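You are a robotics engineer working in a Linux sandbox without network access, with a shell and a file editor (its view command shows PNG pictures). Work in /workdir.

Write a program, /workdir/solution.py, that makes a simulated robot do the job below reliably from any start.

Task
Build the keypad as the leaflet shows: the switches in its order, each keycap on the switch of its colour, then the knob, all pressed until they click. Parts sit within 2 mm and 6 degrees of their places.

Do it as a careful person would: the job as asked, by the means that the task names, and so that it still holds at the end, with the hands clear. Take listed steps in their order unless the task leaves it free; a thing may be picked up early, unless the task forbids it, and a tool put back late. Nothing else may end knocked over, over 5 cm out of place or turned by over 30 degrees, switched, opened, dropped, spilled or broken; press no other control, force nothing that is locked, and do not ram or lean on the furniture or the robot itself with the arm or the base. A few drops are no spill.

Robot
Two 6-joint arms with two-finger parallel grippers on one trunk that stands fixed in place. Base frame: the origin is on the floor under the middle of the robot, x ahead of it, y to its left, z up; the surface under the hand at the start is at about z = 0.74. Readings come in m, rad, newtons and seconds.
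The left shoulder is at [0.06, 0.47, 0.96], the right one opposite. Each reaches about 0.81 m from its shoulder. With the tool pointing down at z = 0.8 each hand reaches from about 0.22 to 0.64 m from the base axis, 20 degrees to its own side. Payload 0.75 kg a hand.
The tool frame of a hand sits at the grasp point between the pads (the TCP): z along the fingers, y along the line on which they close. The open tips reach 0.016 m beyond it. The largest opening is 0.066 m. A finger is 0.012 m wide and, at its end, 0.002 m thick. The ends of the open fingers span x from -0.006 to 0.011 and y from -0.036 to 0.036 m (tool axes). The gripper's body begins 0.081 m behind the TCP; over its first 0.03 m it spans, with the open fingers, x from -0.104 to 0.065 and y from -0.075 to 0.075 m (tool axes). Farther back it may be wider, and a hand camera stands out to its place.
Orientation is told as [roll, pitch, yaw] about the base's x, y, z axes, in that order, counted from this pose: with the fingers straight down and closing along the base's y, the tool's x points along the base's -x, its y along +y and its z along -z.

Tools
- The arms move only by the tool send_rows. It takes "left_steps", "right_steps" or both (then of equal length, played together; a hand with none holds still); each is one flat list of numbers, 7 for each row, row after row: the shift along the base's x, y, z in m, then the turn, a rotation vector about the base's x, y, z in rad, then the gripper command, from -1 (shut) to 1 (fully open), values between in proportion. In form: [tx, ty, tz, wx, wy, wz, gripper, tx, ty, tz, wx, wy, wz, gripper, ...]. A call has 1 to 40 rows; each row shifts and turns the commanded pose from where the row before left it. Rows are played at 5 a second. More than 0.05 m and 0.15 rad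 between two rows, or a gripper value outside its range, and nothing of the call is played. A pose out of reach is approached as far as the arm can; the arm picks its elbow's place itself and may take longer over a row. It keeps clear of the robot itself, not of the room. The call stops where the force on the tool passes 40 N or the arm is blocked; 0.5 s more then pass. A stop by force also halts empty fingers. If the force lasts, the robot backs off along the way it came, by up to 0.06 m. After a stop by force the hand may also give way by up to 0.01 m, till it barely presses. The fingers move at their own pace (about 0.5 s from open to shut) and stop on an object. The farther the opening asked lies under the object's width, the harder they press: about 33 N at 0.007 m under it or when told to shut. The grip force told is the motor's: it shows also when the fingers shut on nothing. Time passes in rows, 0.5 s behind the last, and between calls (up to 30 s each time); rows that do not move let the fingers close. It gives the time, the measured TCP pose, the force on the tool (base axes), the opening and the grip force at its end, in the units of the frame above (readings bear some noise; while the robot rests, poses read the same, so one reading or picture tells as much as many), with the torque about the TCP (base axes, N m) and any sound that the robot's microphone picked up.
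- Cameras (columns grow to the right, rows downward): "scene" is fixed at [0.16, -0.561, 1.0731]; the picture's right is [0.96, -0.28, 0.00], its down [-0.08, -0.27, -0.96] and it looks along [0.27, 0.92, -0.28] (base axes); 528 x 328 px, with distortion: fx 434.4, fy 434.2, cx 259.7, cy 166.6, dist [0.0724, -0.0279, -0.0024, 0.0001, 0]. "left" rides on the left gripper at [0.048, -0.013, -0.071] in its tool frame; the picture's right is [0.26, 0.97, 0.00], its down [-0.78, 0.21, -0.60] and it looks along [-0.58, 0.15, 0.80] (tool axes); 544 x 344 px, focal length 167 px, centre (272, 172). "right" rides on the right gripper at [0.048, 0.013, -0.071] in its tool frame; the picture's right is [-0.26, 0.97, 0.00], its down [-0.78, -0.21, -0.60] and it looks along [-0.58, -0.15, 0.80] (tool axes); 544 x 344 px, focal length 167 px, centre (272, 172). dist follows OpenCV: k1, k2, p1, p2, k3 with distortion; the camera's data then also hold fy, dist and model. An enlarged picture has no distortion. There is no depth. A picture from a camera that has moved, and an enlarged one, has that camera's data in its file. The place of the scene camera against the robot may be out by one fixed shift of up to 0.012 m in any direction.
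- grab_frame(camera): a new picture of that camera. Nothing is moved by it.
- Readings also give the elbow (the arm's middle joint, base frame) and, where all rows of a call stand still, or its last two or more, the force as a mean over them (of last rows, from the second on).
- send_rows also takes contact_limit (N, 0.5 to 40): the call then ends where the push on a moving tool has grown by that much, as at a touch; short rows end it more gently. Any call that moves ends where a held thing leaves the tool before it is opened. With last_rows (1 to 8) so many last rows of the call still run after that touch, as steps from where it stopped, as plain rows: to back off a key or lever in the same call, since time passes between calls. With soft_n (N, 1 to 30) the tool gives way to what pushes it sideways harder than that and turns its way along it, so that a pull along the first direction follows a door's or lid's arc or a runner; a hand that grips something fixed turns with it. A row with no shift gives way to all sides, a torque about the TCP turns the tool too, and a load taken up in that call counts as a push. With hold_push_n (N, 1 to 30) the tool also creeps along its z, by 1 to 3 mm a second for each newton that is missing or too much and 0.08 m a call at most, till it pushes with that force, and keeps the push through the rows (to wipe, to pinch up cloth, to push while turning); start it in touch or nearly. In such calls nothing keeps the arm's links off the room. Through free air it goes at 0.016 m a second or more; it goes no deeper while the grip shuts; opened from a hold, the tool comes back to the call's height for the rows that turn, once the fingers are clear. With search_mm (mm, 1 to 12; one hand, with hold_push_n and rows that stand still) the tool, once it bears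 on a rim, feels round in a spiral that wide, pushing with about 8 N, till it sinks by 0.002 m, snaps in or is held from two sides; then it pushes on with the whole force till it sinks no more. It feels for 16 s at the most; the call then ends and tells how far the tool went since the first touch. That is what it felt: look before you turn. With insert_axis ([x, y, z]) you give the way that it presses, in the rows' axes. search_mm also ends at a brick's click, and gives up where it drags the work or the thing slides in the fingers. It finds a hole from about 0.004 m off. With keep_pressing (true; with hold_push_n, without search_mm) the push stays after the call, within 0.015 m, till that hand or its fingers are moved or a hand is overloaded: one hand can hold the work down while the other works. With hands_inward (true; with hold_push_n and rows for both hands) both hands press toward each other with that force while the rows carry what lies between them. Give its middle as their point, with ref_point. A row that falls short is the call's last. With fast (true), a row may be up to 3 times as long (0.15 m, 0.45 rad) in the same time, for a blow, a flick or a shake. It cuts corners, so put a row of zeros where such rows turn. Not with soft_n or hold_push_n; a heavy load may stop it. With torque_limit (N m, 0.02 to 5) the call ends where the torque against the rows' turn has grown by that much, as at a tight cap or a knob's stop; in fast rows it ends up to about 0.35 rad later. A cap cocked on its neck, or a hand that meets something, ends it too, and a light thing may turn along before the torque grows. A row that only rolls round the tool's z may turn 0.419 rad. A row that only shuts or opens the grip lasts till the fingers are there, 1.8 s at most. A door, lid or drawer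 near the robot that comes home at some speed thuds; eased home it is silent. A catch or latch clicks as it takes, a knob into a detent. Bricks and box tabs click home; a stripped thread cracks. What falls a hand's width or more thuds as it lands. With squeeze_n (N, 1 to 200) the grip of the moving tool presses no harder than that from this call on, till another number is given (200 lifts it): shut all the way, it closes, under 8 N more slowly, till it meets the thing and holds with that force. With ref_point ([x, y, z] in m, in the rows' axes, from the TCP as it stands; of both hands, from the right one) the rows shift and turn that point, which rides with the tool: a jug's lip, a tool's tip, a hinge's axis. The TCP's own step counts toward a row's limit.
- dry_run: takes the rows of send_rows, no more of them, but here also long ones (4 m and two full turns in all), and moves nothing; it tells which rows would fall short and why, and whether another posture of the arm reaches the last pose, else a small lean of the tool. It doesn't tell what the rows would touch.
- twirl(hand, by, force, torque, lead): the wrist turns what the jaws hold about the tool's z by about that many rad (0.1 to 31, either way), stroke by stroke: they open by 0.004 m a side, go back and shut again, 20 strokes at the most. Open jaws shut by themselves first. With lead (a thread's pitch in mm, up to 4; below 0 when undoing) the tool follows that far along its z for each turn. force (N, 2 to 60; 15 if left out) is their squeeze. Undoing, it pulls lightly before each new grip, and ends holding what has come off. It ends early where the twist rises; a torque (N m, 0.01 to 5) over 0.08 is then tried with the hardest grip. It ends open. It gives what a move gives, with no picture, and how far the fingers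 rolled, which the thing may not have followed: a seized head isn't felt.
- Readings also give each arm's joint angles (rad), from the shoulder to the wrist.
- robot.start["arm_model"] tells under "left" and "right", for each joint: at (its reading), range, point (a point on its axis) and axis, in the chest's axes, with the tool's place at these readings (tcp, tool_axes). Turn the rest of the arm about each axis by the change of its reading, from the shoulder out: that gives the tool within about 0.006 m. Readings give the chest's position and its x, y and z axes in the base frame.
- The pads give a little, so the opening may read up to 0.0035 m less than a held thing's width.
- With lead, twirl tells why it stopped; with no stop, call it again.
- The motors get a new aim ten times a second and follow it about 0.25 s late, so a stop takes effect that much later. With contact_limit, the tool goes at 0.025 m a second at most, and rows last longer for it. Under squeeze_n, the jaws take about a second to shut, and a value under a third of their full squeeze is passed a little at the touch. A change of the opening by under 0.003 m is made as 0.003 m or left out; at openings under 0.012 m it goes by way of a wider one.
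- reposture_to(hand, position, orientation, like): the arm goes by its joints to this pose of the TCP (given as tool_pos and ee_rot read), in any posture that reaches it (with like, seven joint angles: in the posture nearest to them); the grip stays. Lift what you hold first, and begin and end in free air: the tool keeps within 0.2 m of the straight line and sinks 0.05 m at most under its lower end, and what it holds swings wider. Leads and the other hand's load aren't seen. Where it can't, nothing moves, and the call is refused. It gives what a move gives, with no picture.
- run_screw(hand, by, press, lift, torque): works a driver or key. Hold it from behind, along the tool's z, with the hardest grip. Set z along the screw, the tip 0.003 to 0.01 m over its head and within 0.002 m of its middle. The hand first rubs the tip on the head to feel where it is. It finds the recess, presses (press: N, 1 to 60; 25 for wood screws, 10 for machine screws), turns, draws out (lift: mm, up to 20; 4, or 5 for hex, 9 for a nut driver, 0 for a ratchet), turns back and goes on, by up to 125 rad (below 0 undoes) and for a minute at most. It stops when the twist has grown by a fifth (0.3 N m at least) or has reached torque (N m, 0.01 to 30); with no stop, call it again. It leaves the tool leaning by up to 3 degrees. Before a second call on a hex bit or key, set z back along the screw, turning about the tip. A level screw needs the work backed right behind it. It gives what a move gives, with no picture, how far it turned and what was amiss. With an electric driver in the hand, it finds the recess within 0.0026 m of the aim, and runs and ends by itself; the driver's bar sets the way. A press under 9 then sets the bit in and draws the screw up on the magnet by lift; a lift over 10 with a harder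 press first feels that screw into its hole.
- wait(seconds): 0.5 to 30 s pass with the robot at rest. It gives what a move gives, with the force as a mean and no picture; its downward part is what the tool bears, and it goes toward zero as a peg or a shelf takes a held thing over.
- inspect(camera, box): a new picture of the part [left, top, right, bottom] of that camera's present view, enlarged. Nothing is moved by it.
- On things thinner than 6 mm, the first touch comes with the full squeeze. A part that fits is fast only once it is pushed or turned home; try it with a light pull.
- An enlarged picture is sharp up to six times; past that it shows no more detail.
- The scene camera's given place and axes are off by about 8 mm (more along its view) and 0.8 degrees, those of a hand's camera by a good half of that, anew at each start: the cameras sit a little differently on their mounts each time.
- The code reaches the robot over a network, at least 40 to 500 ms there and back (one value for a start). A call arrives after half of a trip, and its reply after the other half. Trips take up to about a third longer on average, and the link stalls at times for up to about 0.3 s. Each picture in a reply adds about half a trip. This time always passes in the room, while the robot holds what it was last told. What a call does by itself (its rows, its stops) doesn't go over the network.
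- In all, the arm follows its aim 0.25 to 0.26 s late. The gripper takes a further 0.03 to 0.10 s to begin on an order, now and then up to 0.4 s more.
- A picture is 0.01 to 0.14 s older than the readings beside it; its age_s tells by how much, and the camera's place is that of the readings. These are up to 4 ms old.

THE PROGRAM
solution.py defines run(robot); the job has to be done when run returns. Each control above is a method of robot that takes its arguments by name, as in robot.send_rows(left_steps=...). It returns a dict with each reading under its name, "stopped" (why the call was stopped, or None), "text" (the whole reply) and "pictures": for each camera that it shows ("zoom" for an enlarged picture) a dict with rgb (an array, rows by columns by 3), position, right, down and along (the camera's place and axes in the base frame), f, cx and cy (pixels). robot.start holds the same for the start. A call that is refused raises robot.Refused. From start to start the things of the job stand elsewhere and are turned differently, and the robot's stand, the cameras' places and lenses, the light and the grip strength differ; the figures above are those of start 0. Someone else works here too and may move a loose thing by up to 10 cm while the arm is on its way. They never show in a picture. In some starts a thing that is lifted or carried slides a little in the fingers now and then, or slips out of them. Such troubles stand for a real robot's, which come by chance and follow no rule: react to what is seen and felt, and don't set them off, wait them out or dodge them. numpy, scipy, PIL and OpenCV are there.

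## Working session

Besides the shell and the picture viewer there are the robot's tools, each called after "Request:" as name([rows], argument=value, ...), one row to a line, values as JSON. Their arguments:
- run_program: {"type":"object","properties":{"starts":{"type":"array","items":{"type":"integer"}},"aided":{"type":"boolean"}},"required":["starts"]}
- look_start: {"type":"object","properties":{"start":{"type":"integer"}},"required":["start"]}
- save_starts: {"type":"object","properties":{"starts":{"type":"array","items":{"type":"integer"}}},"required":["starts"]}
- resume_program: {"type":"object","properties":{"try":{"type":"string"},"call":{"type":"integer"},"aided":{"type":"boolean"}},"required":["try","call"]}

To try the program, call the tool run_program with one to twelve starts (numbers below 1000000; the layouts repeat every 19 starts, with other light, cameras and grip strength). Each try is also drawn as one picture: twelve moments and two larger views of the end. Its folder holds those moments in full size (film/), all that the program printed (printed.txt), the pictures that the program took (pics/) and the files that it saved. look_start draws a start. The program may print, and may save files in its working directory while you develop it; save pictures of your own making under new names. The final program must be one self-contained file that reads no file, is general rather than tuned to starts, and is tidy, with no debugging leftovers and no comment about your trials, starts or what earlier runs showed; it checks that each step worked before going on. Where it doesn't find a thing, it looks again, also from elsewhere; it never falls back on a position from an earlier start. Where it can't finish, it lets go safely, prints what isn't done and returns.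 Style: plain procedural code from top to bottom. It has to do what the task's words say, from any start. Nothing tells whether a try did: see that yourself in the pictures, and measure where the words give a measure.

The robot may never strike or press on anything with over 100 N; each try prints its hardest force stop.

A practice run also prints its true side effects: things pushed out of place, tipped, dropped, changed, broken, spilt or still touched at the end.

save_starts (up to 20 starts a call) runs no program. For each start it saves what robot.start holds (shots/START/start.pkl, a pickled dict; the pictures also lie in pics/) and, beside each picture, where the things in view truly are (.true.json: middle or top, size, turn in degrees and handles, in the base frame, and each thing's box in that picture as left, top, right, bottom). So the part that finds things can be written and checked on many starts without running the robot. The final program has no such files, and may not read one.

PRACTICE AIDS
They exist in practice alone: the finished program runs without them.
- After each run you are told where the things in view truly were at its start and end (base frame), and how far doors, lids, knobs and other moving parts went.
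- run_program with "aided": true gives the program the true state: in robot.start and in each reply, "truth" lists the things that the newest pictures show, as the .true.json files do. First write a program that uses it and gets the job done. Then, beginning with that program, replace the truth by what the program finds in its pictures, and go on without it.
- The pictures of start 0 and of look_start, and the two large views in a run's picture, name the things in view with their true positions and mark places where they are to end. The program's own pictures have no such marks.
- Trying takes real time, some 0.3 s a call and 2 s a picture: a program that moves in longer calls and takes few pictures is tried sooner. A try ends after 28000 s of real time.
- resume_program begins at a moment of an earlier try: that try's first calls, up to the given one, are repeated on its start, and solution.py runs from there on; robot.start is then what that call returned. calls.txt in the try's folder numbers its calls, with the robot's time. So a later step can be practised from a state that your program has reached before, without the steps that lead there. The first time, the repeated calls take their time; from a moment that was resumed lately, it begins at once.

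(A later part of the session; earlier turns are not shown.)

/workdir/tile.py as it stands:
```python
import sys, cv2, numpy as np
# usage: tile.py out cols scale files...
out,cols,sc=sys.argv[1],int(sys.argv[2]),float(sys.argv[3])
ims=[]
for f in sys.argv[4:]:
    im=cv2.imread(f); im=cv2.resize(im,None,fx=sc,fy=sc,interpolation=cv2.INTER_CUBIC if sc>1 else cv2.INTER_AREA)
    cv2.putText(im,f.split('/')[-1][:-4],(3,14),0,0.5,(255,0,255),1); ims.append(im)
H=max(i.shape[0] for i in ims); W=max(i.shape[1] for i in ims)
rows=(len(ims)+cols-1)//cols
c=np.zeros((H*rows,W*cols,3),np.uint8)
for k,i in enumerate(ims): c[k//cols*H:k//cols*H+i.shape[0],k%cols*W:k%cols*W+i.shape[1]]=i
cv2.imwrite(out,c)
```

View /workdir/runs/022_start0/film.png

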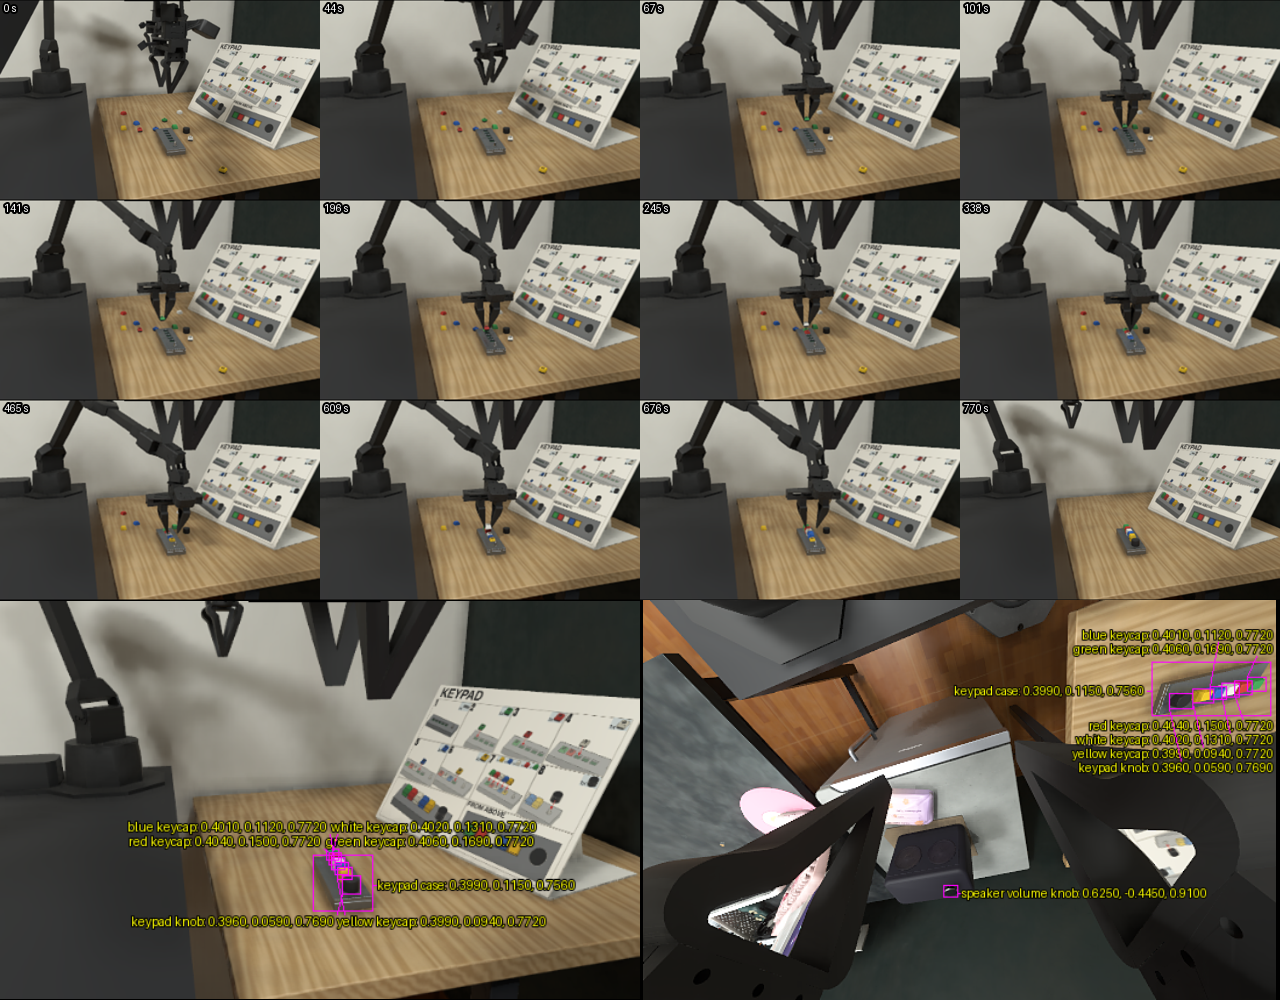

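```bash
cd /workdir; grep -v '^      \|^     \[' runs/022_start0/dev.txt | cut -c1-190 | head -150
```

```text
  travel right 0.29 [0, 16, 1]
  travel left 0.29 [8, 12, 1]
  scan [001] left green(436,273) green(449,203) red(308,394) red(330,209) blue(332,275) blue(382,199) yellow(282,243) white(463,96) black(477,157) | all 9
  find_case 0.84 [398.  94.] 84
  find_leaflet 0.53 [666.  98.] -76
  fit read_leaflet [0.92] vs guess [-20.51   6.12  16.39  -0.59   1.15  -1.84] tilt [0. 0. 0.] 0.0
  leaflet ['green', 'red', 'white', 'blue', 'yellow']
  LEAFLET centre [705.43 200.42] -77.8
  travel left 0.065 [0, 2, 1]
  scan [003] left green(435,273) green(447,207) red(334,212) blue(336,274) blue(383,203) yellow(456,-76) white(458,104) black(472,163) white(519,340) | all 11
  find_case 0.92 [394. 100.] 80
  travel left 0.065 [0, 2, 1]
  scan [004] left yellow(457,-70) white(459,108) black(474,166) white(521,343) | all 11
  find_case 0.14 [554. 362.] 8
  travel left 0.065 [0, 6, 1]
  travel right 0.065 [0, 6, 1]
  scan [005] right red(329,210) blue(329,274) yellow(280,240) yellow(468,-79) | all 11
  find_case 0.15 [666.  -4.] 88
  travel right 0.065 [0, 3, 1]
  scan [006] right green(434,274) green(448,206) red(331,208) blue(382,201) yellow(469,-81) white(464,104) black(475,166) white(515,344) | all 11
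  find_case 0.92 [398. 100.] 84
  travel right 0.065 [0, 2, 1]
  scan [007] right green(451,203) yellow(471,-82) white(465,102) black(476,163) white(518,340) | all 11
  find_case 0.16 [666. -10.] 88
  travel right 0.065 [0, 6, 1]
  travel left 0.065 [0, 13, 1]
calibrate left 1.0 [-3.26 -4.68  3.61 -0.01 -0.01  0.  ]
  scan [009] left green(438,269) green(448,206) blue(387,203) yellow(457,-59) white(459,110) black(472,166) | all 11
  find_case 0.81 [398. 116.] 80
  fit locate_case [0.25 0.31 0.22 0.73] vs guess [  4.5    8.49 -18.7    0.82   3.6    3.28] tilt [ 0.6 -1.2  0. ] -23.4
LOCATE green switch
  travel left 0.065 [0, 5, 1]
  scan [011] left green(453,284) green(465,217) blue(399,213) white(477,110) black(491,169) white(538,354) | all 11
  fit identify [0.44 0.24 0.3  0.25 0.45 0.83 0.35 0.29 0.29 0.82] vs guess [ 1.06 -0.74 -3.31 -0.69 -0.12 -5.61] tilt [-0.1 -4.8  0. ] -5.6
  travel left 0.065 [0, 3, 1]
  scan [013] left green(452,290) green(465,222) blue(399,219) | all 10
  fit identify [0.31 0.93 0.93 0.39 0.39 0.31 0.52 0.33 0.28 0.38] vs guess [  1.    -0.26  -4.56   0.35  -3.77 -13.32] tilt [ 0.5 -4.7  0. ] -2.4
  PART green switch [443.52 289.75] 23
PICK left direct lean 0 cost 0.01 0.03 radius 0.424
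  travel left 0.065 [0, 6, 1]
  fit sight_part [0.9] vs guess [-3.63  0.26  1.85  0.03 -0.89 -0.3 ] tilt [ 0.6 -0.9  0. ] 1.9
  fit sight_part [0.86] vs guess [-0.38  0.11  0.05  0.38 -0.37  0.26] tilt [ 0.6 -0.   0. ] 0.2
  before grip [ 0.01 -0.68 -0.82 -0.91  0.1   0.08] [-5.5  1.3  1.8]
  travel left 0.065 [6, 5, 1]
  fit sight_held [0.59] vs guess [ 0.12  0.51  0.17  0.33 -0.29 -0.22] tilt [ 0.2  0.3 -0. ] 0.2
  held [-0.53  0.07  1.98  0.26  0.36 -0.22] width 0.0144
  fit sight_keypad [0.3  0.29 0.28] vs guess [-7.6   0.35 -1.09  0.42 -0.19  0.31] tilt [ 0.2  0.3 -0. ] 0.2
  travel left 0.065 [4, 8, 1]
  scan [019] left green(453,214) white(464,108) black(479,170) | all 8
  find_case 0.9 [398. 106.] 84
  fit locate_case [0.37 0.46 0.99 0.99] vs guess [-0.58  0.14  0.85 -1.27  0.01 -0.98] tilt [ 0.2  0.3 -0. ] 0.2
  travel left 0.065 [0, 8, 1]
  fit sight_held [0.59] vs guess [ 0.03 -0.05 -0.11 -0.31 -0.11 -0.07] tilt [ 1.5  0.3 -0. ] -0.3
  held [-0.48  0.11  1.88  0.4   0.05 -0.29] width 0.0144
  fit sight_keypad [0.79 0.79 0.78] vs guess [ 0.5  -1.11 -0.36 -0.06  0.14  2.13] tilt [ 1.5  0.3 -0. ] -0.3
  fit sight_keypad [0.7] vs guess [-0.04 -0.04 -0.1   0.05 -0.01  0.01] tilt [ 1.6  0.2 -0. ] 0.1
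  fit sight_held [0.55] vs guess [ 0.06 -0.1  -0.3   0.7  -0.27  0.06] tilt [ 1.5  0.2 -0. ] 0.2
  held [-0.38  0.18  1.57  0.61  0.77 -0.23] width 0.0144
  aim miss [ 0.13 -0.5   0.   -0.87  0.25 -0.  ]
  at rim [-0.04  0.6   5.45  0.11  0.77 -0.02] [-4.6  4.   1. ]
  lowered [0.58 0.73 4.35 0.06 0.66 0.1 ] [-5.3  3.6  7.3]
  pressed False [-4.8  4.5 16.7] cmd 8.1
  INSERT switch False [0.6  1.12 3.96 0.   0.83 0.15]
  travel left 0.065 [7, 1, 1]
  fit sight_held [0.64] vs guess [-0.01  0.04  0.25 -0.56 -0.08  0.1 ] tilt [ 1.5  0.2 -0. ] 0.2
  held [-0.41  0.16  1.83  0.74  0.22 -0.13] width 0.0144
  fit sight_keypad [0.85 0.84 0.85] vs guess [-1.8  -0.28  0.23  0.02 -0.13 -2.03] tilt [ 1.5  0.2 -0. ] 0.2
  fit sight_keypad [0.71] vs guess [ 0.21  0.3  -0.4   0.01 -0.01 -0.02] tilt [ 1.5  0.3 -0. ] -0.1
  fit sight_held [0.51] vs guess [ 0.03  0.03 -0.09  1.31 -0.25  0.09] tilt [ 1.5  0.3 -0. ] 0.3
  held [-0.44  0.19  1.73  0.88  1.55 -0.04] width 0.0144
  aim miss [-0.76 -0.51  0.   -1.29  0.51 -0.55]
  fit sight_keypad [0.67] vs guess [ 0.03  0.14  0.35  0.02 -0.01  0.01] tilt [ 1.5  0.3 -0. ] 0.3
  fit sight_held [0.56] vs guess [-0.    0.    0.04 -0.39 -0.01  0.08] tilt [ 1.5  0.3 -0. ] -0.1
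  held [-0.44  0.19  1.77  0.93  1.15  0.03] width 0.0144
  aim miss [ 0.5   0.16  0.    0.22 -0.14  0.06]
  at rim [ 1.18  0.5   5.86 -0.12 -0.4  -0.07] [-5.1  3.2  2.3]
  lowered [ 1.65  1.56  5.05 -0.06 -0.63 -0.06] [-6.9  5.7  8.4]
  pressed False [-4.3  1.4 16.5] cmd 7.300000000000001
  INSERT switch False [ 1.62  1.55  4.96 -0.12 -0.52 -0.18]
  travel left 0.065 [7, 1, 1]
  fit sight_held [0.56] vs guess [0.   0.07 0.13 0.13 0.02 0.14] tilt [ 1.5  0.3 -0. ] -0.1
  held [-0.51  0.19  1.91  0.9   1.28  0.17] width 0.0144
  fit sight_keypad [0.84 0.85 0.84] vs guess [ 1.92 -0.61 -0.04 -0.02 -0.08  1.98] tilt [ 1.5  0.3 -0. ] -0.1
  fit sight_keypad [0.68] vs guess [-0.16  0.32 -0.19 -0.   -0.01  0.02] tilt [ 1.5  0.4 -0. ] 0.0
  fit sight_held [0.52] vs guess [ 0.03 -0.09 -0.18  0.1  -0.13 -0.08] tilt [ 1.5  0.4 -0. ] 0.2
  held [-0.43  0.22  1.73  1.01  1.4   0.09] width 0.0144
  aim miss [-0.29  0.17  0.   -0.38  0.37  0.07]
  at rim [ 1.03  0.22  5.4   0.27  0.31 -0.17] [-5.8  3.6  1.2]
  lowered [ 0.47  0.86  4.    0.22  0.31 -0.06] [-9.2  7.   9.3]
  pressed False [-5.9  3.7 14.8] cmd 4.0
  INSERT switch False [ 0.46  0.96  4.    0.22  0.31 -0.06]
  travel left 0.065 [7, 1, 1]
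  fit sight_held [0.61] vs guess [ 0.02  0.11  0.27 -0.11 -0.01  0.11] tilt [ 1.5  0.4 -0. ] 0.2
  held [-0.54  0.22  2.    1.03  1.29  0.2 ] width 0.0144
  fit sight_keypad [0.8  0.81 0.81] vs guess [-1.4  -0.33 -0.04 -0.01 -0.16 -2.23] tilt [ 1.5  0.4 -0. ] 0.2
  fit sight_keypad [0.68] vs guess [-0.12  0.27  0.19  0.01 -0.   -0.  ] tilt [ 1.5  0.6 -0. ] 0.3
  fit sight_held [0.55] vs guess [-0.   -0.1  -0.24  0.22  0.    0.01] tilt [ 1.5  0.6 -0. ] 0.1
  held [-0.44  0.24  1.77  1.01  1.5   0.21] width 0.0144
  aim miss [ 0.52 -0.25  0.   -0.38  0.03 -0.01]
  at rim [ 1.14  0.31  4.91 -0.01  0.23  0.01] [-4.9  4.1  1.3]
  lowered [ 0.57  1.06  4.41 -0.01  0.23  0.01] [-8.8  6.6  9.5]
  pressed False [-8.6  6.5 14. ] cmd 4.0
  INSERT switch False [ 0.53  1.13  4.31 -0.12  0.35  0.  ]
  travel left 0.065 [7, 1, 1]
  fit sight_held [0.6] vs guess [ 0.    0.08  0.22 -0.26 -0.05  0.04] tilt [ 1.5  0.6 -0. ] 0.1
  held [-0.52  0.23  1.98  1.08  1.25  0.25] width 0.0144
  fit sight_keypad [0.85 0.85 0.85] vs guess [ 1.81 -0.54 -0.13 -0.03 -0.06  1.88] tilt [ 1.5  0.6 -0. ] 0.1
  fit sight_keypad [0.64] vs guess [ 0.36  0.15  0.1  -0.01 -0.01  0.  ] tilt [ 1.5  0.6 -0. ] 0.2
  fit sight_held [0.54] vs guess [ 0.01 -0.01 -0.05  0.24 -0.06 -0.01] tilt [ 1.5  0.7 -0. ] 0.2
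  held [-0.51  0.24  1.93  1.12  1.49  0.24] width 0.0144
  aim miss [ 0.09  0.08  0.   -0.36 -0.03  0.09]
  at rim [ 0.65 -0.21  5.24 -0.2   0.25 -0.08] [-5.4  3.3  1.9]
  lowered [ 0.16  0.64  4.04 -0.2   0.25  0.03] [-8.2  6.8  8.3]
  pressed False [-5.1  2.1 16.4] cmd 8.0
  INSERT switch False [-0.02  0.89  3.25 -0.37  0.48 -0.09]
  fit sight_keypad [0.85] vs guess [ 0.28  0.37 -0.01  0.16 -0.39  0.09] tilt [ 1.5  0.7 -0. ] 0.2
  fit sight_seated [0.75] vs guess [-0.09  0.27  0.47  0.88  0.54 -0.11] tilt [ 1.4  1.  -0. ] -0.0
  seated switch [-0.26 -0.11  0.47 -0.62  0.83 -0.11]
  pressed True [-6.   2.7 10.5] cmd 4.0
  PUSH True [ 0.02  0.88 11.65 -1.3  -1.55 -0.68]
  fit sight_keypad [0.85] vs guess [ 0.1   0.1   0.06 -0.09  0.59 -0.08] tilt [ 1.4  1.  -0. ] -0.0
  fit sight_seated [0.78] vs guess [ 0.02  0.51  0.8   0.88 -0.05 -0.01] tilt [ 1.5  0.5 -0. ] 0.1
  seated switch [-0.51 -0.03  0.8  -0.04  0.88 -0.01]
DONE 1
LOCATE red switch
  travel left 0.065 [5, 9, 1]
  scan [047] left green(450,218) red(332,223) blue(335,289) blue(384,214) white(462,110) black(479,169) white(523,357) | all 9
  fit identify [0.96 0.33 0.31 0.35 0.96 0.47 0.28 0.3  0.32 0.32] vs guess [ 0.14 -0.01 -0.15  0.22 -0.26 -6.87] tilt [ 1.5  0.5 -0. ] 0.1
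  PART red switch [331.84 222.23] 83
PICK left direct lean 0 cost 0.03 0.05 radius 0.368
  travel left 0.065 [0, 6, 1]
  fit sight_part [0.85] vs guess [ 0.77  0.06  0.62 -0.05  0.17  0.36] tilt [ 1.3  0.7 -0. ] 0.3
  fit sight_part [0.84] vs guess [-0.15  0.69  0.08 -0.18  0.13 -0.11] tilt [ 1.3  0.6 -0. ] -0.4
  before grip [-0.45  0.33  0.04  0.11  0.07  0.17] [-2.8  2.9  1.8]
  travel left 0.065 [6, 13, 1]
  fit sight_held [0.55] vs guess [ 0.21  0.14 -0.09  1.67 -0.01  0.2 ] tilt [ 1.5  0.4 -0. ] -0.5
  held [ 0.29  0.19  0.87 -0.15  1.66  0.2 ] width 0.0144
  fit sight_keypad [0.82 0.82 0.82] vs guess [ 1.3  -0.23  0.06  0.2   0.38  1.86] tilt [ 1.5  0.4 -0. ] -0.5
  fit sight_keypad [0.82] vs guess [-0.13 -0.17 -0.23 -0.07  0.01  0.05] tilt [ 1.3  0.  -0. ] -0.7
  fit sight_held [0.55] vs guess [-0.   -0.01 -0.02  0.05  0.01  0.02] tilt [ 1.4  0.  -0. ] -0.4
  held [ 0.3   0.19  0.85 -0.17  1.72  0.22] width 0.0144
  aim miss [-0.62 -0.25  0.   -0.41  0.24 -0.18]
  at rim [ 0.33 -0.39  4.8   0.17  0.37  0.06] [-4.4  2.7  1.9]
  lowered [0.26 0.71 1.59 0.17 0.26 0.06] [-9.5  7.3  9.1]
  pressed False [-6.   4.6 15.1] cmd 4.0
  INSERT switch False [ 0.11  0.7   1.98 -0.18  0.03 -0.01]
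  fit sight_keypad [0.82] vs guess [ 0.37  0.4   0.15  0.1  -0.22  0.11] tilt [ 1.4  0.  -0. ] -0.4
  fit sight_seated [0.78] vs guess [ 0.09 -0.06  0.11  0.66  0.1   0.02] tilt [ 1.3  0.3 -0. ] -0.7
  seated switch [ 0.05  0.1   0.11 -0.17  0.65  0.02]
  pressed True [-7.1  4.9 19.7] cmd 12.0
```

```bash
cd /workdir && grep  'LOCATE\|PICK\|INSERT\|PUSH\|ASIDE\|DONE\|NO \|at rim\|pressed\|seated \|before grip' runs/022_start0/dev.txt | cut -c1-150 | tail -n +42; cp solution.py tmp/sol_022.py
```

```text
  at rim [ 0.12  0.01  5.93 -0.38  0.29 -0.09] [-4.7  3.   2.1]
  pressed False [-8.6  6.5 16.3] cmd 6.0
  INSERT switch False [ 0.17  0.65  2.43 -0.6   0.23  0.08]
  fit sight_seated [0.9] vs guess [ 0.03 -0.04 -0.27  0.46 -0.37  0.18] tilt [ 1.2  0.2 -0. ] -1.3
  seated switch [ 0.04  0.03 -0.27  0.33  0.49  0.18]
  pressed True [-3.1  1.6 16.5] cmd 12.0
  PUSH True [-0.11 -0.03 10.48 -0.63 -1.56 -0.04]
  fit sight_seated [0.9] vs guess [ 0.01  0.12  0.12  0.31 -0.25 -0.15] tilt [ 1.2  0.3 -0. ] -0.7
  seated switch [-0.12  0.    0.12  0.22  0.33 -0.15]
DONE 3
LOCATE blue switch
PICK left direct lean 0 cost 0.01 0.03 radius 0.413
  before grip [ 0.02 -0.27  0.09 -0.15 -0.57 -0.13] [-4.3  2.6  2.4]
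  at rim [-0.65 -2.88  4.94  0.5   0.18  0.16] [-6.1  4.7  5.7]
  pressed False [-4.6  2.9 14.5] cmd 6.0
  INSERT switch False [-0.36 -2.5   4.73  0.32  0.06 -0.01]
  at rim [ 0.36  0.15  5.29 -0.3   0.72 -0.04] [-5.6  4.2  1.4]
  pressed False [-6.2  5.5 14.5] cmd 8.0
  INSERT switch False [ 0.98  0.73  1.79 -0.65  0.78 -0.16]
  fit sight_seated [0.72] vs guess [-0.04 -0.18 -0.43  0.79 -0.12 -0.02] tilt [ 1.   0.3 -0. ] -1.5
  seated switch [ 0.18 -0.03 -0.43  0.05  0.8  -0.02]
  pressed True [-5.3  4.5 14. ] cmd 4.0
  PUSH True [ 0.58 -0.41 10.49 -0.46 -1.92 -0.66]
  fit sight_seated [0.71] vs guess [ 0.07  0.04 -0.01  0.79  0.11 -0.08] tilt [ 1.1  0.3 -0. ] -1.1
  seated switch [-0.05  0.07 -0.01 -0.19  0.77 -0.08]
DONE 4
LOCATE yellow switch
PICK right relay lean 0 cost 0.1 0 radius 0.572
  before grip [-0.43 -1.56 -1.21  0.54 -0.39  0.07] [-6.6 -6.6  2.2]
ASIDE True True
LOCATE yellow switch
PICK left direct lean 0 cost 0.01 0.03 radius 0.522
LOCATE yellow switch
PICK left direct lean 0 cost 0.01 0.02 radius 0.442
  before grip [-0.28  0.45  0.58 -0.24  0.04  0.22] [-4.1  4.6  1.8]
  at rim [ 0.01  0.31  4.13 -0.18  0.83  0.33] [-4.7  3.7  2. ]
  pressed True [-7.5  5.  14.6] cmd 8.0
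  INSERT switch True [ 0.4   0.76  0.44 -0.19  1.06  0.21]
  fit sight_seated [0.89] vs guess [-0.04 -0.22 -0.35  0.   -0.01 -0.38] tilt [ 0.8  0.2 -0. ] -1.8
  seated switch [ 0.22 -0.02 -0.35  0.01  0.   -0.38]
DONE 5
LOCATE green cap
PICK left direct lean 0 cost 0.01 0.03 radius 0.467
  before grip [-0.44 -0.61 -0.34  0.19  0.63 -0.1 ] [-6.   3.6  3. ]
  at rim [ 0.54  0.56  3.79  0.76 -0.32 -0.11] [-0.5 -0.3  2.1]
  pressed True [-1.8 -0.6 19.9] cmd 16.0
  INSERT cap True [ 0.13  0.46 -0.81  0.59 -0.32 -0.17]
  fit sight_seated [0.58] vs guess [-0.1   0.17 -0.43  0.8   1.19 -0.79] tilt [ 1.   0.1 -0. ] -1.5
  seated cap [-0.16 -0.12 -0.43 -1.27  0.68 -0.79]
DONE 6
LOCATE red cap
PICK left direct lean 0 cost 0.07 0.09 radius 0.259
  before grip [ 0.05 -0.71  0.09  1.18 -0.6  -0.22] [-4.2 -0.2  2.2]
  at rim [ 1.43  1.37  3.19 -0.03  0.24  0.22] [-3.6  2.3  2. ]
  pressed True [ 1.1 -2.2 17.3] cmd 16.0
  INSERT cap True [ 0.82  2.55 -5.41  0.08  0.18 -0.24]
  fit sight_seated [0.59] vs guess [-0.09  2.39  1.86  0.71  1.46  0.53] tilt [-4.5 -0.   0. ] -11.7
  seated cap [-2.12 -0.25  1.89 -1.53  0.56  0.58]
DONE 7
LOCATE white cap
PICK left direct lean 0 cost 0.05 0.07 radius 0.479
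  before grip [ 0.56  0.29  0.32 -0.19 -0.72 -0.35] [-5.8  0.8  3.4]
  at rim [-0.75  0.24  3.22  0.76 -0.34  0.11] [-0.5 -0.5  1.6]
  pressed True [-0.1 -2.7 19.1] cmd 12.0
  INSERT cap True [-0.27  0.26 -0.29  0.99 -0.57  0.01]
  fit sight_seated [0.6] vs guess [-0.03  0.29  0.09  1.33 -0.16 -0.43] tilt [ 1.5 -0.   0. ] -1.2
  seated cap [-0.28 -0.06  0.09  0.01  1.34 -0.43]
DONE 8
LOCATE blue cap
PICK left direct lean 0 cost 0.04 0.06 radius 0.331
  before grip [-0.07 -0.27  0.15  0.54 -0.4  -0.  ] [-7.5  3.5  7.6]
  at rim [ 0.29  0.05  1.45 -0.61  0.75  0.22] [-4.9  3.9  1.5]
  pressed True [-2.4 -0.2 16. ] cmd 8.0
  INSERT cap True [ 0.3   0.29 -0.96 -0.56  0.64 -0.12]
  fit sight_seated [0.62] vs guess [ 0.3  -1.01 -1.78 -0.87 -1.06  0.02] tilt [ 1.6  0.3 -0. ] -0.7
  seated cap [ 0.97  0.41 -1.78  1.15 -0.75  0.02]
DONE 9
LOCATE yellow cap
PICK left direct lean 0 cost 0.05 0.07 radius 0.311
  before grip [ 0.46  0.26 -0.14 -0.    0.26 -0.17] [-3.4  2.7  3. ]
  at rim [-0.23 -0.33  3.4  -0.14  0.12  0.7 ] [-3.8  4.4  2.4]
  pressed True [-2.5  2.8 25.3] cmd 24.0
  INSERT cap True [-0.03  0.51  0.1  -0.49  0.12  0.36]
  fit sight_seated [0.65] vs guess [-0.07 -0.3  -0.35 -0.51  0.43  0.02] tilt [ 1.2 -0.2  0. ] -0.8
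  seated cap [ 0.3  -0.03 -0.35 -0.38 -0.55  0.02]
DONE 10
LOCATE black knob
PICK left direct lean 0 cost 0.0 0.01 radius 0.511
  before grip [-0.72  0.26  0.33 -0.07  0.2  -0.04] [-5.6  3.8  2.4]
  at rim [-0.43  0.43 12.08 -0.24 -0.16  0.01] [-4.1  5.6  1.8]
  pressed True [-5.1  3.8 21.7] cmd 20.0
  INSERT knob True [ 1.07  0.24  0.28 -0.13 -0.04 -0.27]
  fit sight_seated [0.83] vs guess [-0.15 -0.21  0.03 -0.23  1.13 -0.  ] tilt [ 1.8  0.5 -0. ] -1.3
  seated knob [ 0.   -0.26  0.03 -0.85  0.78 -0.  ]
DONE 11
```

Request:
run_program(starts=[201,192,203,195])

```text
start 201: the program ran to its end; ended at 1027 s after 801 calls; force stops 0; side effects: none; picture: runs/023_start201/film.png
truly, at the start (base frame, m): keypad case middle [0.537, 0.193, 0.756], turned -78.0 degrees; green key switch middle [0.425, 0.253, 0.748], turned 83.0 degrees; green keycap middle [0.317, 0.224, 0.746], turned 59.0 degrees; red key switch middle [0.576, -0.051, 0.748], turned 2.0 degrees; red keycap middle [0.393, 0.434, 0.746], turned 22.0 degrees; white key switch middle [0.37, 0.154, 0.748], turned 57.0 degrees; white keycap middle [0.47, 0.22, 0.746], turned -90.0 degrees; blue key switch middle [0.518, 0.331, 0.748], turned 96.0 degrees; blue keycap middle [0.445, 0.151, 0.746], turned -123.0 degrees; yellow key switch middle [0.42, 0.047, 0.748], turned -37.0 degrees; yellow keycap middle [0.556, -0.01, 0.746], turned 121.0 degrees; keypad knob middle [0.562, 0.387, 0.748], turned 153.0 degrees
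truly, at the end (base frame, m): keypad case middle [0.534, 0.196, 0.756], turned -76.0 degrees; green key switch middle [0.523, 0.25, 0.762], turned 14.0 degrees; green keycap middle [0.402, 0.211, 0.746], turned 1.0 degrees; red key switch middle [0.527, 0.231, 0.762], turned 14.0 degrees; red keycap middle [0.393, 0.434, 0.746], turned 22.0 degrees; white key switch middle [0.532, 0.213, 0.762], turned 14.0 degrees; white keycap middle [0.47, 0.22, 0.746], turned -90.0 degrees; blue key switch middle [0.537, 0.195, 0.762], turned 14.0 degrees; blue keycap middle [0.445, 0.151, 0.746], turned -123.0 degrees; yellow key switch middle [0.541, 0.176, 0.762], turned 104.0 degrees; yellow keycap middle [0.556, -0.01, 0.746], turned 121.0 degrees; keypad knob middle [0.562, 0.387, 0.748], turned 153.0 degrees
truly, parts that move: speaker volume knob turns from 0 (shut) to 270 (open) degrees: 0 at the start, 0 to 0 on the way, 0 at the end
Not done: green cap, red cap, white cap, blue cap, yellow cap, black knob

start 192: the program ran to its end; ended at 802 s after 606 calls; force stops 0; side effects: none; picture: runs/023_start192/film.png
truly, at the start (base frame, m): keypad case middle [0.545, 0.136, 0.756], turned -94.0 degrees; green key switch middle [0.654, 0.187, 0.748], turned -97.0 degrees; green keycap middle [0.454, 0.09, 0.746], turned 120.0 degrees; red key switch middle [0.398, 0.046, 0.748], turned -35.0 degrees; red keycap middle [0.513, 0.25, 0.746], turned -10.0 degrees; white key switch middle [0.554, -0.105, 0.748], turned -66.0 degrees; white keycap middle [0.655, 0.262, 0.746], turned -2.0 degrees; blue key switch middle [0.439, -0.017, 0.748], turned -29.0 degrees; blue keycap middle [0.494, 0.341, 0.746], turned 59.0 degrees; yellow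 key switch middle [0.365, -0.096, 0.748], turned -5.0 degrees; yellow keycap middle [0.58, -0.009, 0.746], turned 76.0 degrees; keypad knob middle [0.411, 0.305, 0.748], turned 140.0 degrees
truly, at the end (base frame, m): keypad case middle [0.55, 0.134, 0.756], turned -95.0 degrees; green keycap middle [0.557, 0.189, 0.772], turned -95.0 degrees; red key switch middle [0.555, 0.17, 0.762], turned 85.0 degrees; red keycap middle [0.555, 0.17, 0.772], turned 86.0 degrees; white key switch middle [0.554, 0.151, 0.762], turned 85.0 degrees; white keycap middle [0.554, 0.151, 0.772], turned -95.0 degrees; blue key switch middle [0.552, 0.132, 0.762], turned -95.0 degrees; blue keycap middle [0.552, 0.132, 0.772], turned 175.0 degrees; yellow key switch middle [0.551, 0.113, 0.762], turned 85.0 degrees; yellow keycap middle [0.58, -0.009, 0.746], turned 76.0 degrees; keypad knob middle [0.411, 0.305, 0.748], turned 140.0 degrees
Not done: yellow cap, black knob

start 203: the program ran to its end; ended at 331 s after 221 calls; force stops 0; side effects: none; picture: runs/023_start203/film.png
truly, at the start (base frame, m): keypad case middle [0.402, -0.124, 0.756], turned 28.0 degrees; green key switch middle [0.326, -0.261, 0.748], turned -65.0 degrees; green keycap middle [0.316, -0.023, 0.746], turned -103.0 degrees; red key switch middle [0.425, -0.209, 0.748], turned -169.0 degrees; red keycap middle [0.384, 0.018, 0.746], turned -12.0 degrees; white key switch middle [0.507, -0.01, 0.748], turned 51.0 degrees; white keycap middle [0.242, -0.065, 0.746], turned 139.0 degrees; blue key switch middle [0.212, -0.274, 0.748], turned -153.0 degrees; blue keycap middle [0.255, -0.167, 0.746], turned -95.0 degrees; yellow key switch middle [0.287, -0.325, 0.748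], turned -47.0 degrees; yellow keycap middle [0.548, -0.193, 0.746], turned 136.0 degrees; keypad knob middle [0.303, -0.078, 0.748], turned -7.0 degrees; keypad leaflet middle [0.601, -0.354, 0.873], turned -139.0 degrees
truly, at the end (base frame, m): keypad case middle [0.402, -0.124, 0.756], turned 28.0 degrees; green key switch middle [0.352, -0.147, 0.762], turned -62.0 degrees; green keycap middle [0.316, -0.023, 0.746], turned -103.0 degrees; red key switch middle [0.369, -0.139, 0.762], turned -153.0 degrees; red keycap middle [0.384, 0.018, 0.746], turned -12.0 degrees; white key switch middle [0.386, -0.13, 0.762], turned 118.0 degrees; white keycap middle [0.242, -0.065, 0.746], turned 139.0 degrees; blue key switch middle [0.212, -0.274, 0.748], turned -153.0 degrees; blue keycap middle [0.255, -0.167, 0.746], turned -95.0 degrees; yellow key switch middle [0.287, -0.325, 0.748], turned -47.0 degrees; yellow keycap middle [0.548, -0.193, 0.746], turned 136.0 degrees; keypad knob middle [0.303, -0.078, 0.748], turned -7.0 degrees; keypad leaflet middle [0.601, -0.354, 0.873], turned -139.0 degrees
Not done: blue switch, yellow switch, green cap, red cap, white cap, blue cap, yellow cap, black knob

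start 195: the program ran to its end; ended at 657 s after 334 calls; force stops 0; side effects: none; picture: runs/023_start195/film.png
truly, at the start (base frame, m): keypad case middle [0.45, 0.027, 0.756], turned -167.0 degrees; green key switch middle [0.403, 0.312, 0.748], turned 174.0 degrees; green keycap middle [0.541, -0.073, 0.746], turned 164.0 degrees; red key switch middle [0.422, 0.127, 0.748], turned -14.0 degrees; red keycap middle [0.506, 0.242, 0.746], turned -4.0 degrees; white key switch middle [0.336, -0.005, 0.748], turned -128.0 degrees; white keycap middle [0.503, 0.109, 0.746], turned -77.0 degrees; blue key switch middle [0.321, -0.068, 0.748], turned -126.0 degrees; blue keycap middle [0.475, 0.153, 0.746], turned 140.0 degrees; yellow key switch middle [0.479, -0.052, 0.748], turned 97.0 degrees; yellow keycap middle [0.621, 0.019, 0.746], turned 165.0 degrees; keypad knob middle [0.447, 0.22, 0.748], turned -92.0 degrees; keypad leaflet middle [0.769, 0.126, 0.873], turned -97.0 degrees
truly, at the end (base frame, m): keypad case middle [0.45, 0.027, 0.756], turned -167.0 degrees; green key switch middle [0.402, 0.311, 0.748], turned -178.0 degrees; green keycap middle [0.541, -0.073, 0.746], turned 164.0 degrees; red key switch middle [0.422, 0.127, 0.748], turned -14.0 degrees; red keycap middle [0.506, 0.242, 0.746], turned -4.0 degrees; white key switch middle [0.336, -0.005, 0.748], turned -128.0 degrees; white keycap middle [0.503, 0.109, 0.746], turned -77.0 degrees; blue key switch middle [0.321, -0.068, 0.748], turned -126.0 degrees; blue keycap middle [0.475, 0.153, 0.746], turned 140.0 degrees; yellow key switch middle [0.479, -0.052, 0.748], turned 97.0 degrees; yellow keycap middle [0.621, 0.019, 0.746], turned 165.0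 degrees; keypad knob middle [0.447, 0.22, 0.748], turned -92.0 degrees
truly, parts that move: speaker volume knob turns from 0 (shut) to 270 (open) degrees: 0 at the start, 0 to 0 on the way, 0 at the end
Not done: green switch, red switch, white switch, blue switch, yellow switch, green cap, red cap, white cap, blue cap, yellow cap, black knob
```

```bash
cd /workdir; cat > key.sh <<'E'
#!/bin/bash
grep  'LOCATE\|PART\|PICK\|INSERT\|PUSH\|ASIDE\|aside\|DONE\|NO \|!!' runs/$1*/dev.txt | grep -v "heard: snap'\]" | cut -c1-${2:-170}
E
chmod +x key.sh; ./key.sh 023_start195 | head -50
```

```text
LOCATE green switch
  PART green switch [403.25 309.06] 81
PICK left relay lean 0 cost 0.02 inf radius 0.379
ASIDE True True
  aside [403.47 312.   744.43] [0. 0. 0.] [0. 0. 0.]
LOCATE green switch
  PART green switch [401.91 306.65] 89
PICK left relay lean 0 cost 0.02 inf radius 0.379
ASIDE True True
  aside [404.03 312.   743.53] [0. 0. 0.] [0. 0. 0.]
LOCATE green switch
  PART green switch [401.79 306.67] 90
PICK left relay lean 0 cost 0.02 inf radius 0.379
ASIDE True True
  aside [403.28 312.   742.97] [0. 0. 0.] [0. 0. 0.]
LOCATE green switch
  PART green switch [401.76 306.92] 89
PICK left relay lean 0 cost 0.02 inf radius 0.379
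ASIDE True True
  aside [403.99 312.   743.72] [0. 0. 0.] [0. 0. 0.]
LOCATE green switch
  PART green switch [403.1  306.98] 90
PICK left relay lean 0 cost 0.02 inf radius 0.38
ASIDE True True
  aside [403.61 312.   743.27] [0. 0. 0.] [0. 0. 0.]
LOCATE green switch
  PART green switch [401.86 308.11] 90
PICK left relay lean 0 cost 0.02 inf radius 0.378
ASIDE True True
  aside [403.48 312.   743.61] [0. 0. 0.] [0. 0. 0.]
LOCATE green switch
  PART green switch [402.68 306.81] 89
PICK left relay lean 0 cost 0.02 inf radius 0.38
ASIDE True True
  aside [403.62 312.   743.81] [0. 0. 0.] [0. 0. 0.]
LOCATE green switch
  PART green switch [402.28 306.89] 90
PICK left relay lean 0 cost 0.02 inf radius 0.379
ASIDE True True
  aside [404.27 312.   743.72] [0. 0. 0.] [0. 0. 0.]
LOCATE green switch
  PART green switch [401.96 308.06] 90
PICK left relay lean 0 cost 0.02 inf radius 0.378
ASIDE True True
  aside [403.91 312.   743.46] [0. 0. 0.] [0. 0. 0.]
LOCATE green switch
  PART green switch [402.1 307. ] 89
PICK left relay lean 0 cost 0.02 inf radius 0.379
ASIDE True True
  aside [404.17 312.   743.44] [0. 0. 0.] [0. 0. 0.]
```

```bash
cd /workdir && grep -v '^      \|^     \[' runs/023_start203/dev.txt | cut -c1-190 | sed -n '/DONE 3/,$p'
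```

```text
DONE 3
LOCATE blue switch
  travel right 0.065 [5, 7, 1]
  scan [051] right green(303,-13) red(368,32) blue(253,-159) yellow(295,-312) black(296,-64) | all 7
  fit identify [0.35 0.2  0.21 0.19 0.2  0.62 0.25 0.24 0.23 0.48] vs guess [ 0.82  0.61  0.47  0.02  0.24 -1.05] tilt [-1.   2.3  0. ] 0.5
  travel right 0.065 [0, 7, 1]
  travel left 0.065 [0, 4, 1]
  scan [053] left green(302,-30) red(368,15) white(230,-79) black(292,-93) | all 8
  find_case 0.45 [ 390. -134.] 36
  travel left 0.065 [0, 3, 1]
  scan [054] left red(369,15) yellow(535,-187) | all 8
  find_case 0.35 [ 424. -114.] 32
  travel left 0.065 [0, 3, 1]
  scan [055] left yellow(537,-187) | all 8
  find_case 0.14 [ 656. -134.] 128
  travel left 0.065 [0, 6, 1]
  travel right 0.065 [0, 4, 1]
  scan [056] right green(306,-22) red(371,22) blue(255,-167) yellow(297,-323) yellow(550,-175) black(298,-74) | all 8
  find_case 0.72 [ 400. -114.] 28
  travel right 0.065 [0, 3, 1]
  scan [057] right red(372,15) yellow(553,-182) | all 8
  find_case 0.36 [ 432. -102.] 40
  travel right 0.065 [0, 3, 1]
  scan [058] right yellow(554,-189) | all 8
  find_case 0.11 [ 676. -132.] 148
  travel right 0.065 [0, 6, 1]
  scan [059] right green(303,-14) red(368,31) blue(254,-160) yellow(295,-313) black(296,-65) | all 7
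  fit identify [0.36 0.17 0.22 0.22 0.4  0.6  0.21 0.27 0.23 0.26] vs guess [ 0.43  0.79  0.3   0.01  0.03 -1.04] tilt [-1.   2.1  0. ] 0.0
  travel right 0.065 [0, 7, 1]
  travel left 0.065 [0, 3, 1]
  scan [061] left green(305,-40) red(373,7) yellow(542,-200) | all 6
  find_case 0.32 [ 418. -132.] 36
  travel left 0.065 [0, 3, 1]
  scan [062] left yellow(543,-200) | all 6
  find_case 0.21 [458. -86.] 76
  travel left 0.065 [0, 3, 1]
  scan [063] left  | all 6
  find_case 0.15 [ 696. -152.] 36
  travel left 0.065 [0, 7, 1]
  travel right 0.065 [0, 3, 1]
  scan [064] right green(304,-31) red(369,13) yellow(548,-182) black(296,-81) | all 7
  find_case 0.97 [ 398. -118.] 32
  travel right 0.065 [0, 3, 1]
  scan [065] right yellow(550,-188) | all 7
  find_case 0.18 [464. -70.] 76
  travel right 0.065 [0, 3, 1]
  scan [066] right  | all 7
  find_case 0.1 [ 676. -124.] 124
  travel right 0.065 [0, 7, 1]
  scan [067] right green(303,-13) red(368,32) blue(253,-159) yellow(295,-313) black(297,-65) | all 7
  fit identify [0.34 0.16 0.22 0.22 0.19 0.67 0.27 0.23 0.23 0.26] vs guess [ 0.94  0.87 -1.45  0.19 -0.25 -1.72] tilt [-1.  2.  0.] -0.3
  travel right 0.065 [0, 8, 1]
```

```bash
cd /workdir && cat show.sh; ./show.sh 023_start203 051 056 059 064 2>&1 | tail -3; ./key.sh 023_start201 | sed -n '/DONE 5/,$p' | head -40;  ./key.sh 023_start192 | sed -n '/DONE 9/,$p'
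```

```text
#!/bin/bash
# show.sh run pattern...  : tile the overlay pictures
d=$(ls -d runs/${1}* | tail -1); shift; f=""; for p in "$@"; do f="$f $(ls $d/${p}*.jpg)"; done; python3 tile.py tmp/t.png ${COLS:-3} ${SC:-1.0} $f
DONE 5
LOCATE green cap
  PART green cap [318.32 227.45] 58
PICK left direct lean 0 cost 0.01 0.03 radius 0.354
  INSERT cap False [-1.19 -1.31 -7.97  0.48  0.92 -0.04]
ASIDE True True
  aside [515.91 311.9  741.28] [-2.51 -2.51  0.  ] [0. 0. 0.]
LOCATE green cap
  PART green cap [516.66 313.32] 30
PICK left direct lean 0 cost 0.01 0.03 radius 0.483
  INSERT cap False [-0.11  0.57 -7.81 -1.31  0.85 -0.14]
ASIDE True True
  aside [516.2  311.52 741.35] [-2.26 -2.17  0.  ] [0. 0. 0.]
LOCATE green cap
  PART green cap [518.29 314.97] 32
PICK left direct lean 0 cost 0.01 0.03 radius 0.484
  INSERT cap False [-1.41 -1.14 -7.75  0.11  0.83  0.25]
ASIDE True True
  aside [516.   311.88 741.55] [-2.22 -2.02  0.  ] [0. 0. 0.]
LOCATE green cap
  PART green cap [518.47 312.77] 30
PICK left direct lean 0 cost 0.01 0.03 radius 0.485
  INSERT cap False [13.01 23.24 32.33  2.78 -1.96 -0.22]
ASIDE True True
  aside [500.25 311.42 741.84] [ 0.55  0.11 -0.  ] [0. 0. 0.]
LOCATE green cap
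  PART green cap [500.02 316.04] 29
PICK left direct lean 0 cost 0.02 0.03 radius 0.466
  INSERT cap False [ -7.59  -0.66 -12.85  -0.47   0.54   0.39]
ASIDE True True
  aside [419.43 200.17 739.69] [-3.21 -6.86  0.  ] [0. 0. 0.]
LOCATE green cap
  PART green cap [436.92 180.3 ] 46
PICK left relay lean -0.13 cost 0.19 inf radius 0.475
LOCATE green cap
  PART green cap [430.66 181.73] 46
PICK left relay lean -0.13 cost 0.16 inf radius 0.469
ASIDE True True
  aside [404.12 216.   742.18] [-0.   -7.45  0.  ] [0. 0. 0.]
LOCATE green cap
DONE 9
LOCATE yellow cap
  PART yellow cap [581.61  -8.62] 78
PICK left relay lean 0 cost inf 0 radius 0.708
LOCATE yellow cap
  PART yellow cap [579.95  -4.49] 77
PICK right relay lean 0 cost inf 0 radius 0.698
LOCATE yellow cap
  PART yellow cap [583.97  -6.74] 78
PICK left relay lean 0 cost inf 0 radius 0.708
LOCATE yellow cap
  PART yellow cap [579.49  -4.78] 77
PICK right relay lean 0 cost inf 0 radius 0.698
LOCATE yellow cap
  PART yellow cap [584.19  -6.68] 78
PICK left relay lean 0 cost inf 0 radius 0.709
LOCATE yellow cap
  PART yellow cap [579.47  -4.9 ] 77
PICK right relay lean 0 cost inf 0 radius 0.697
LOCATE yellow cap
  PART yellow cap [584.11  -6.29] 78
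PICK left relay lean 0 cost inf 0 radius 0.708
LOCATE yellow cap
  PART yellow cap [579.57  -4.71] 77
PICK right relay lean 0 cost inf 0 radius 0.698
LOCATE yellow cap
  PART yellow cap [584.27  -6.59] 78
PICK left relay lean 0 cost inf 0 radius 0.709
LOCATE yellow cap
  PART yellow cap [579.32  -4.71] 77
PICK right relay lean 0 cost inf 0 radius 0.697
```

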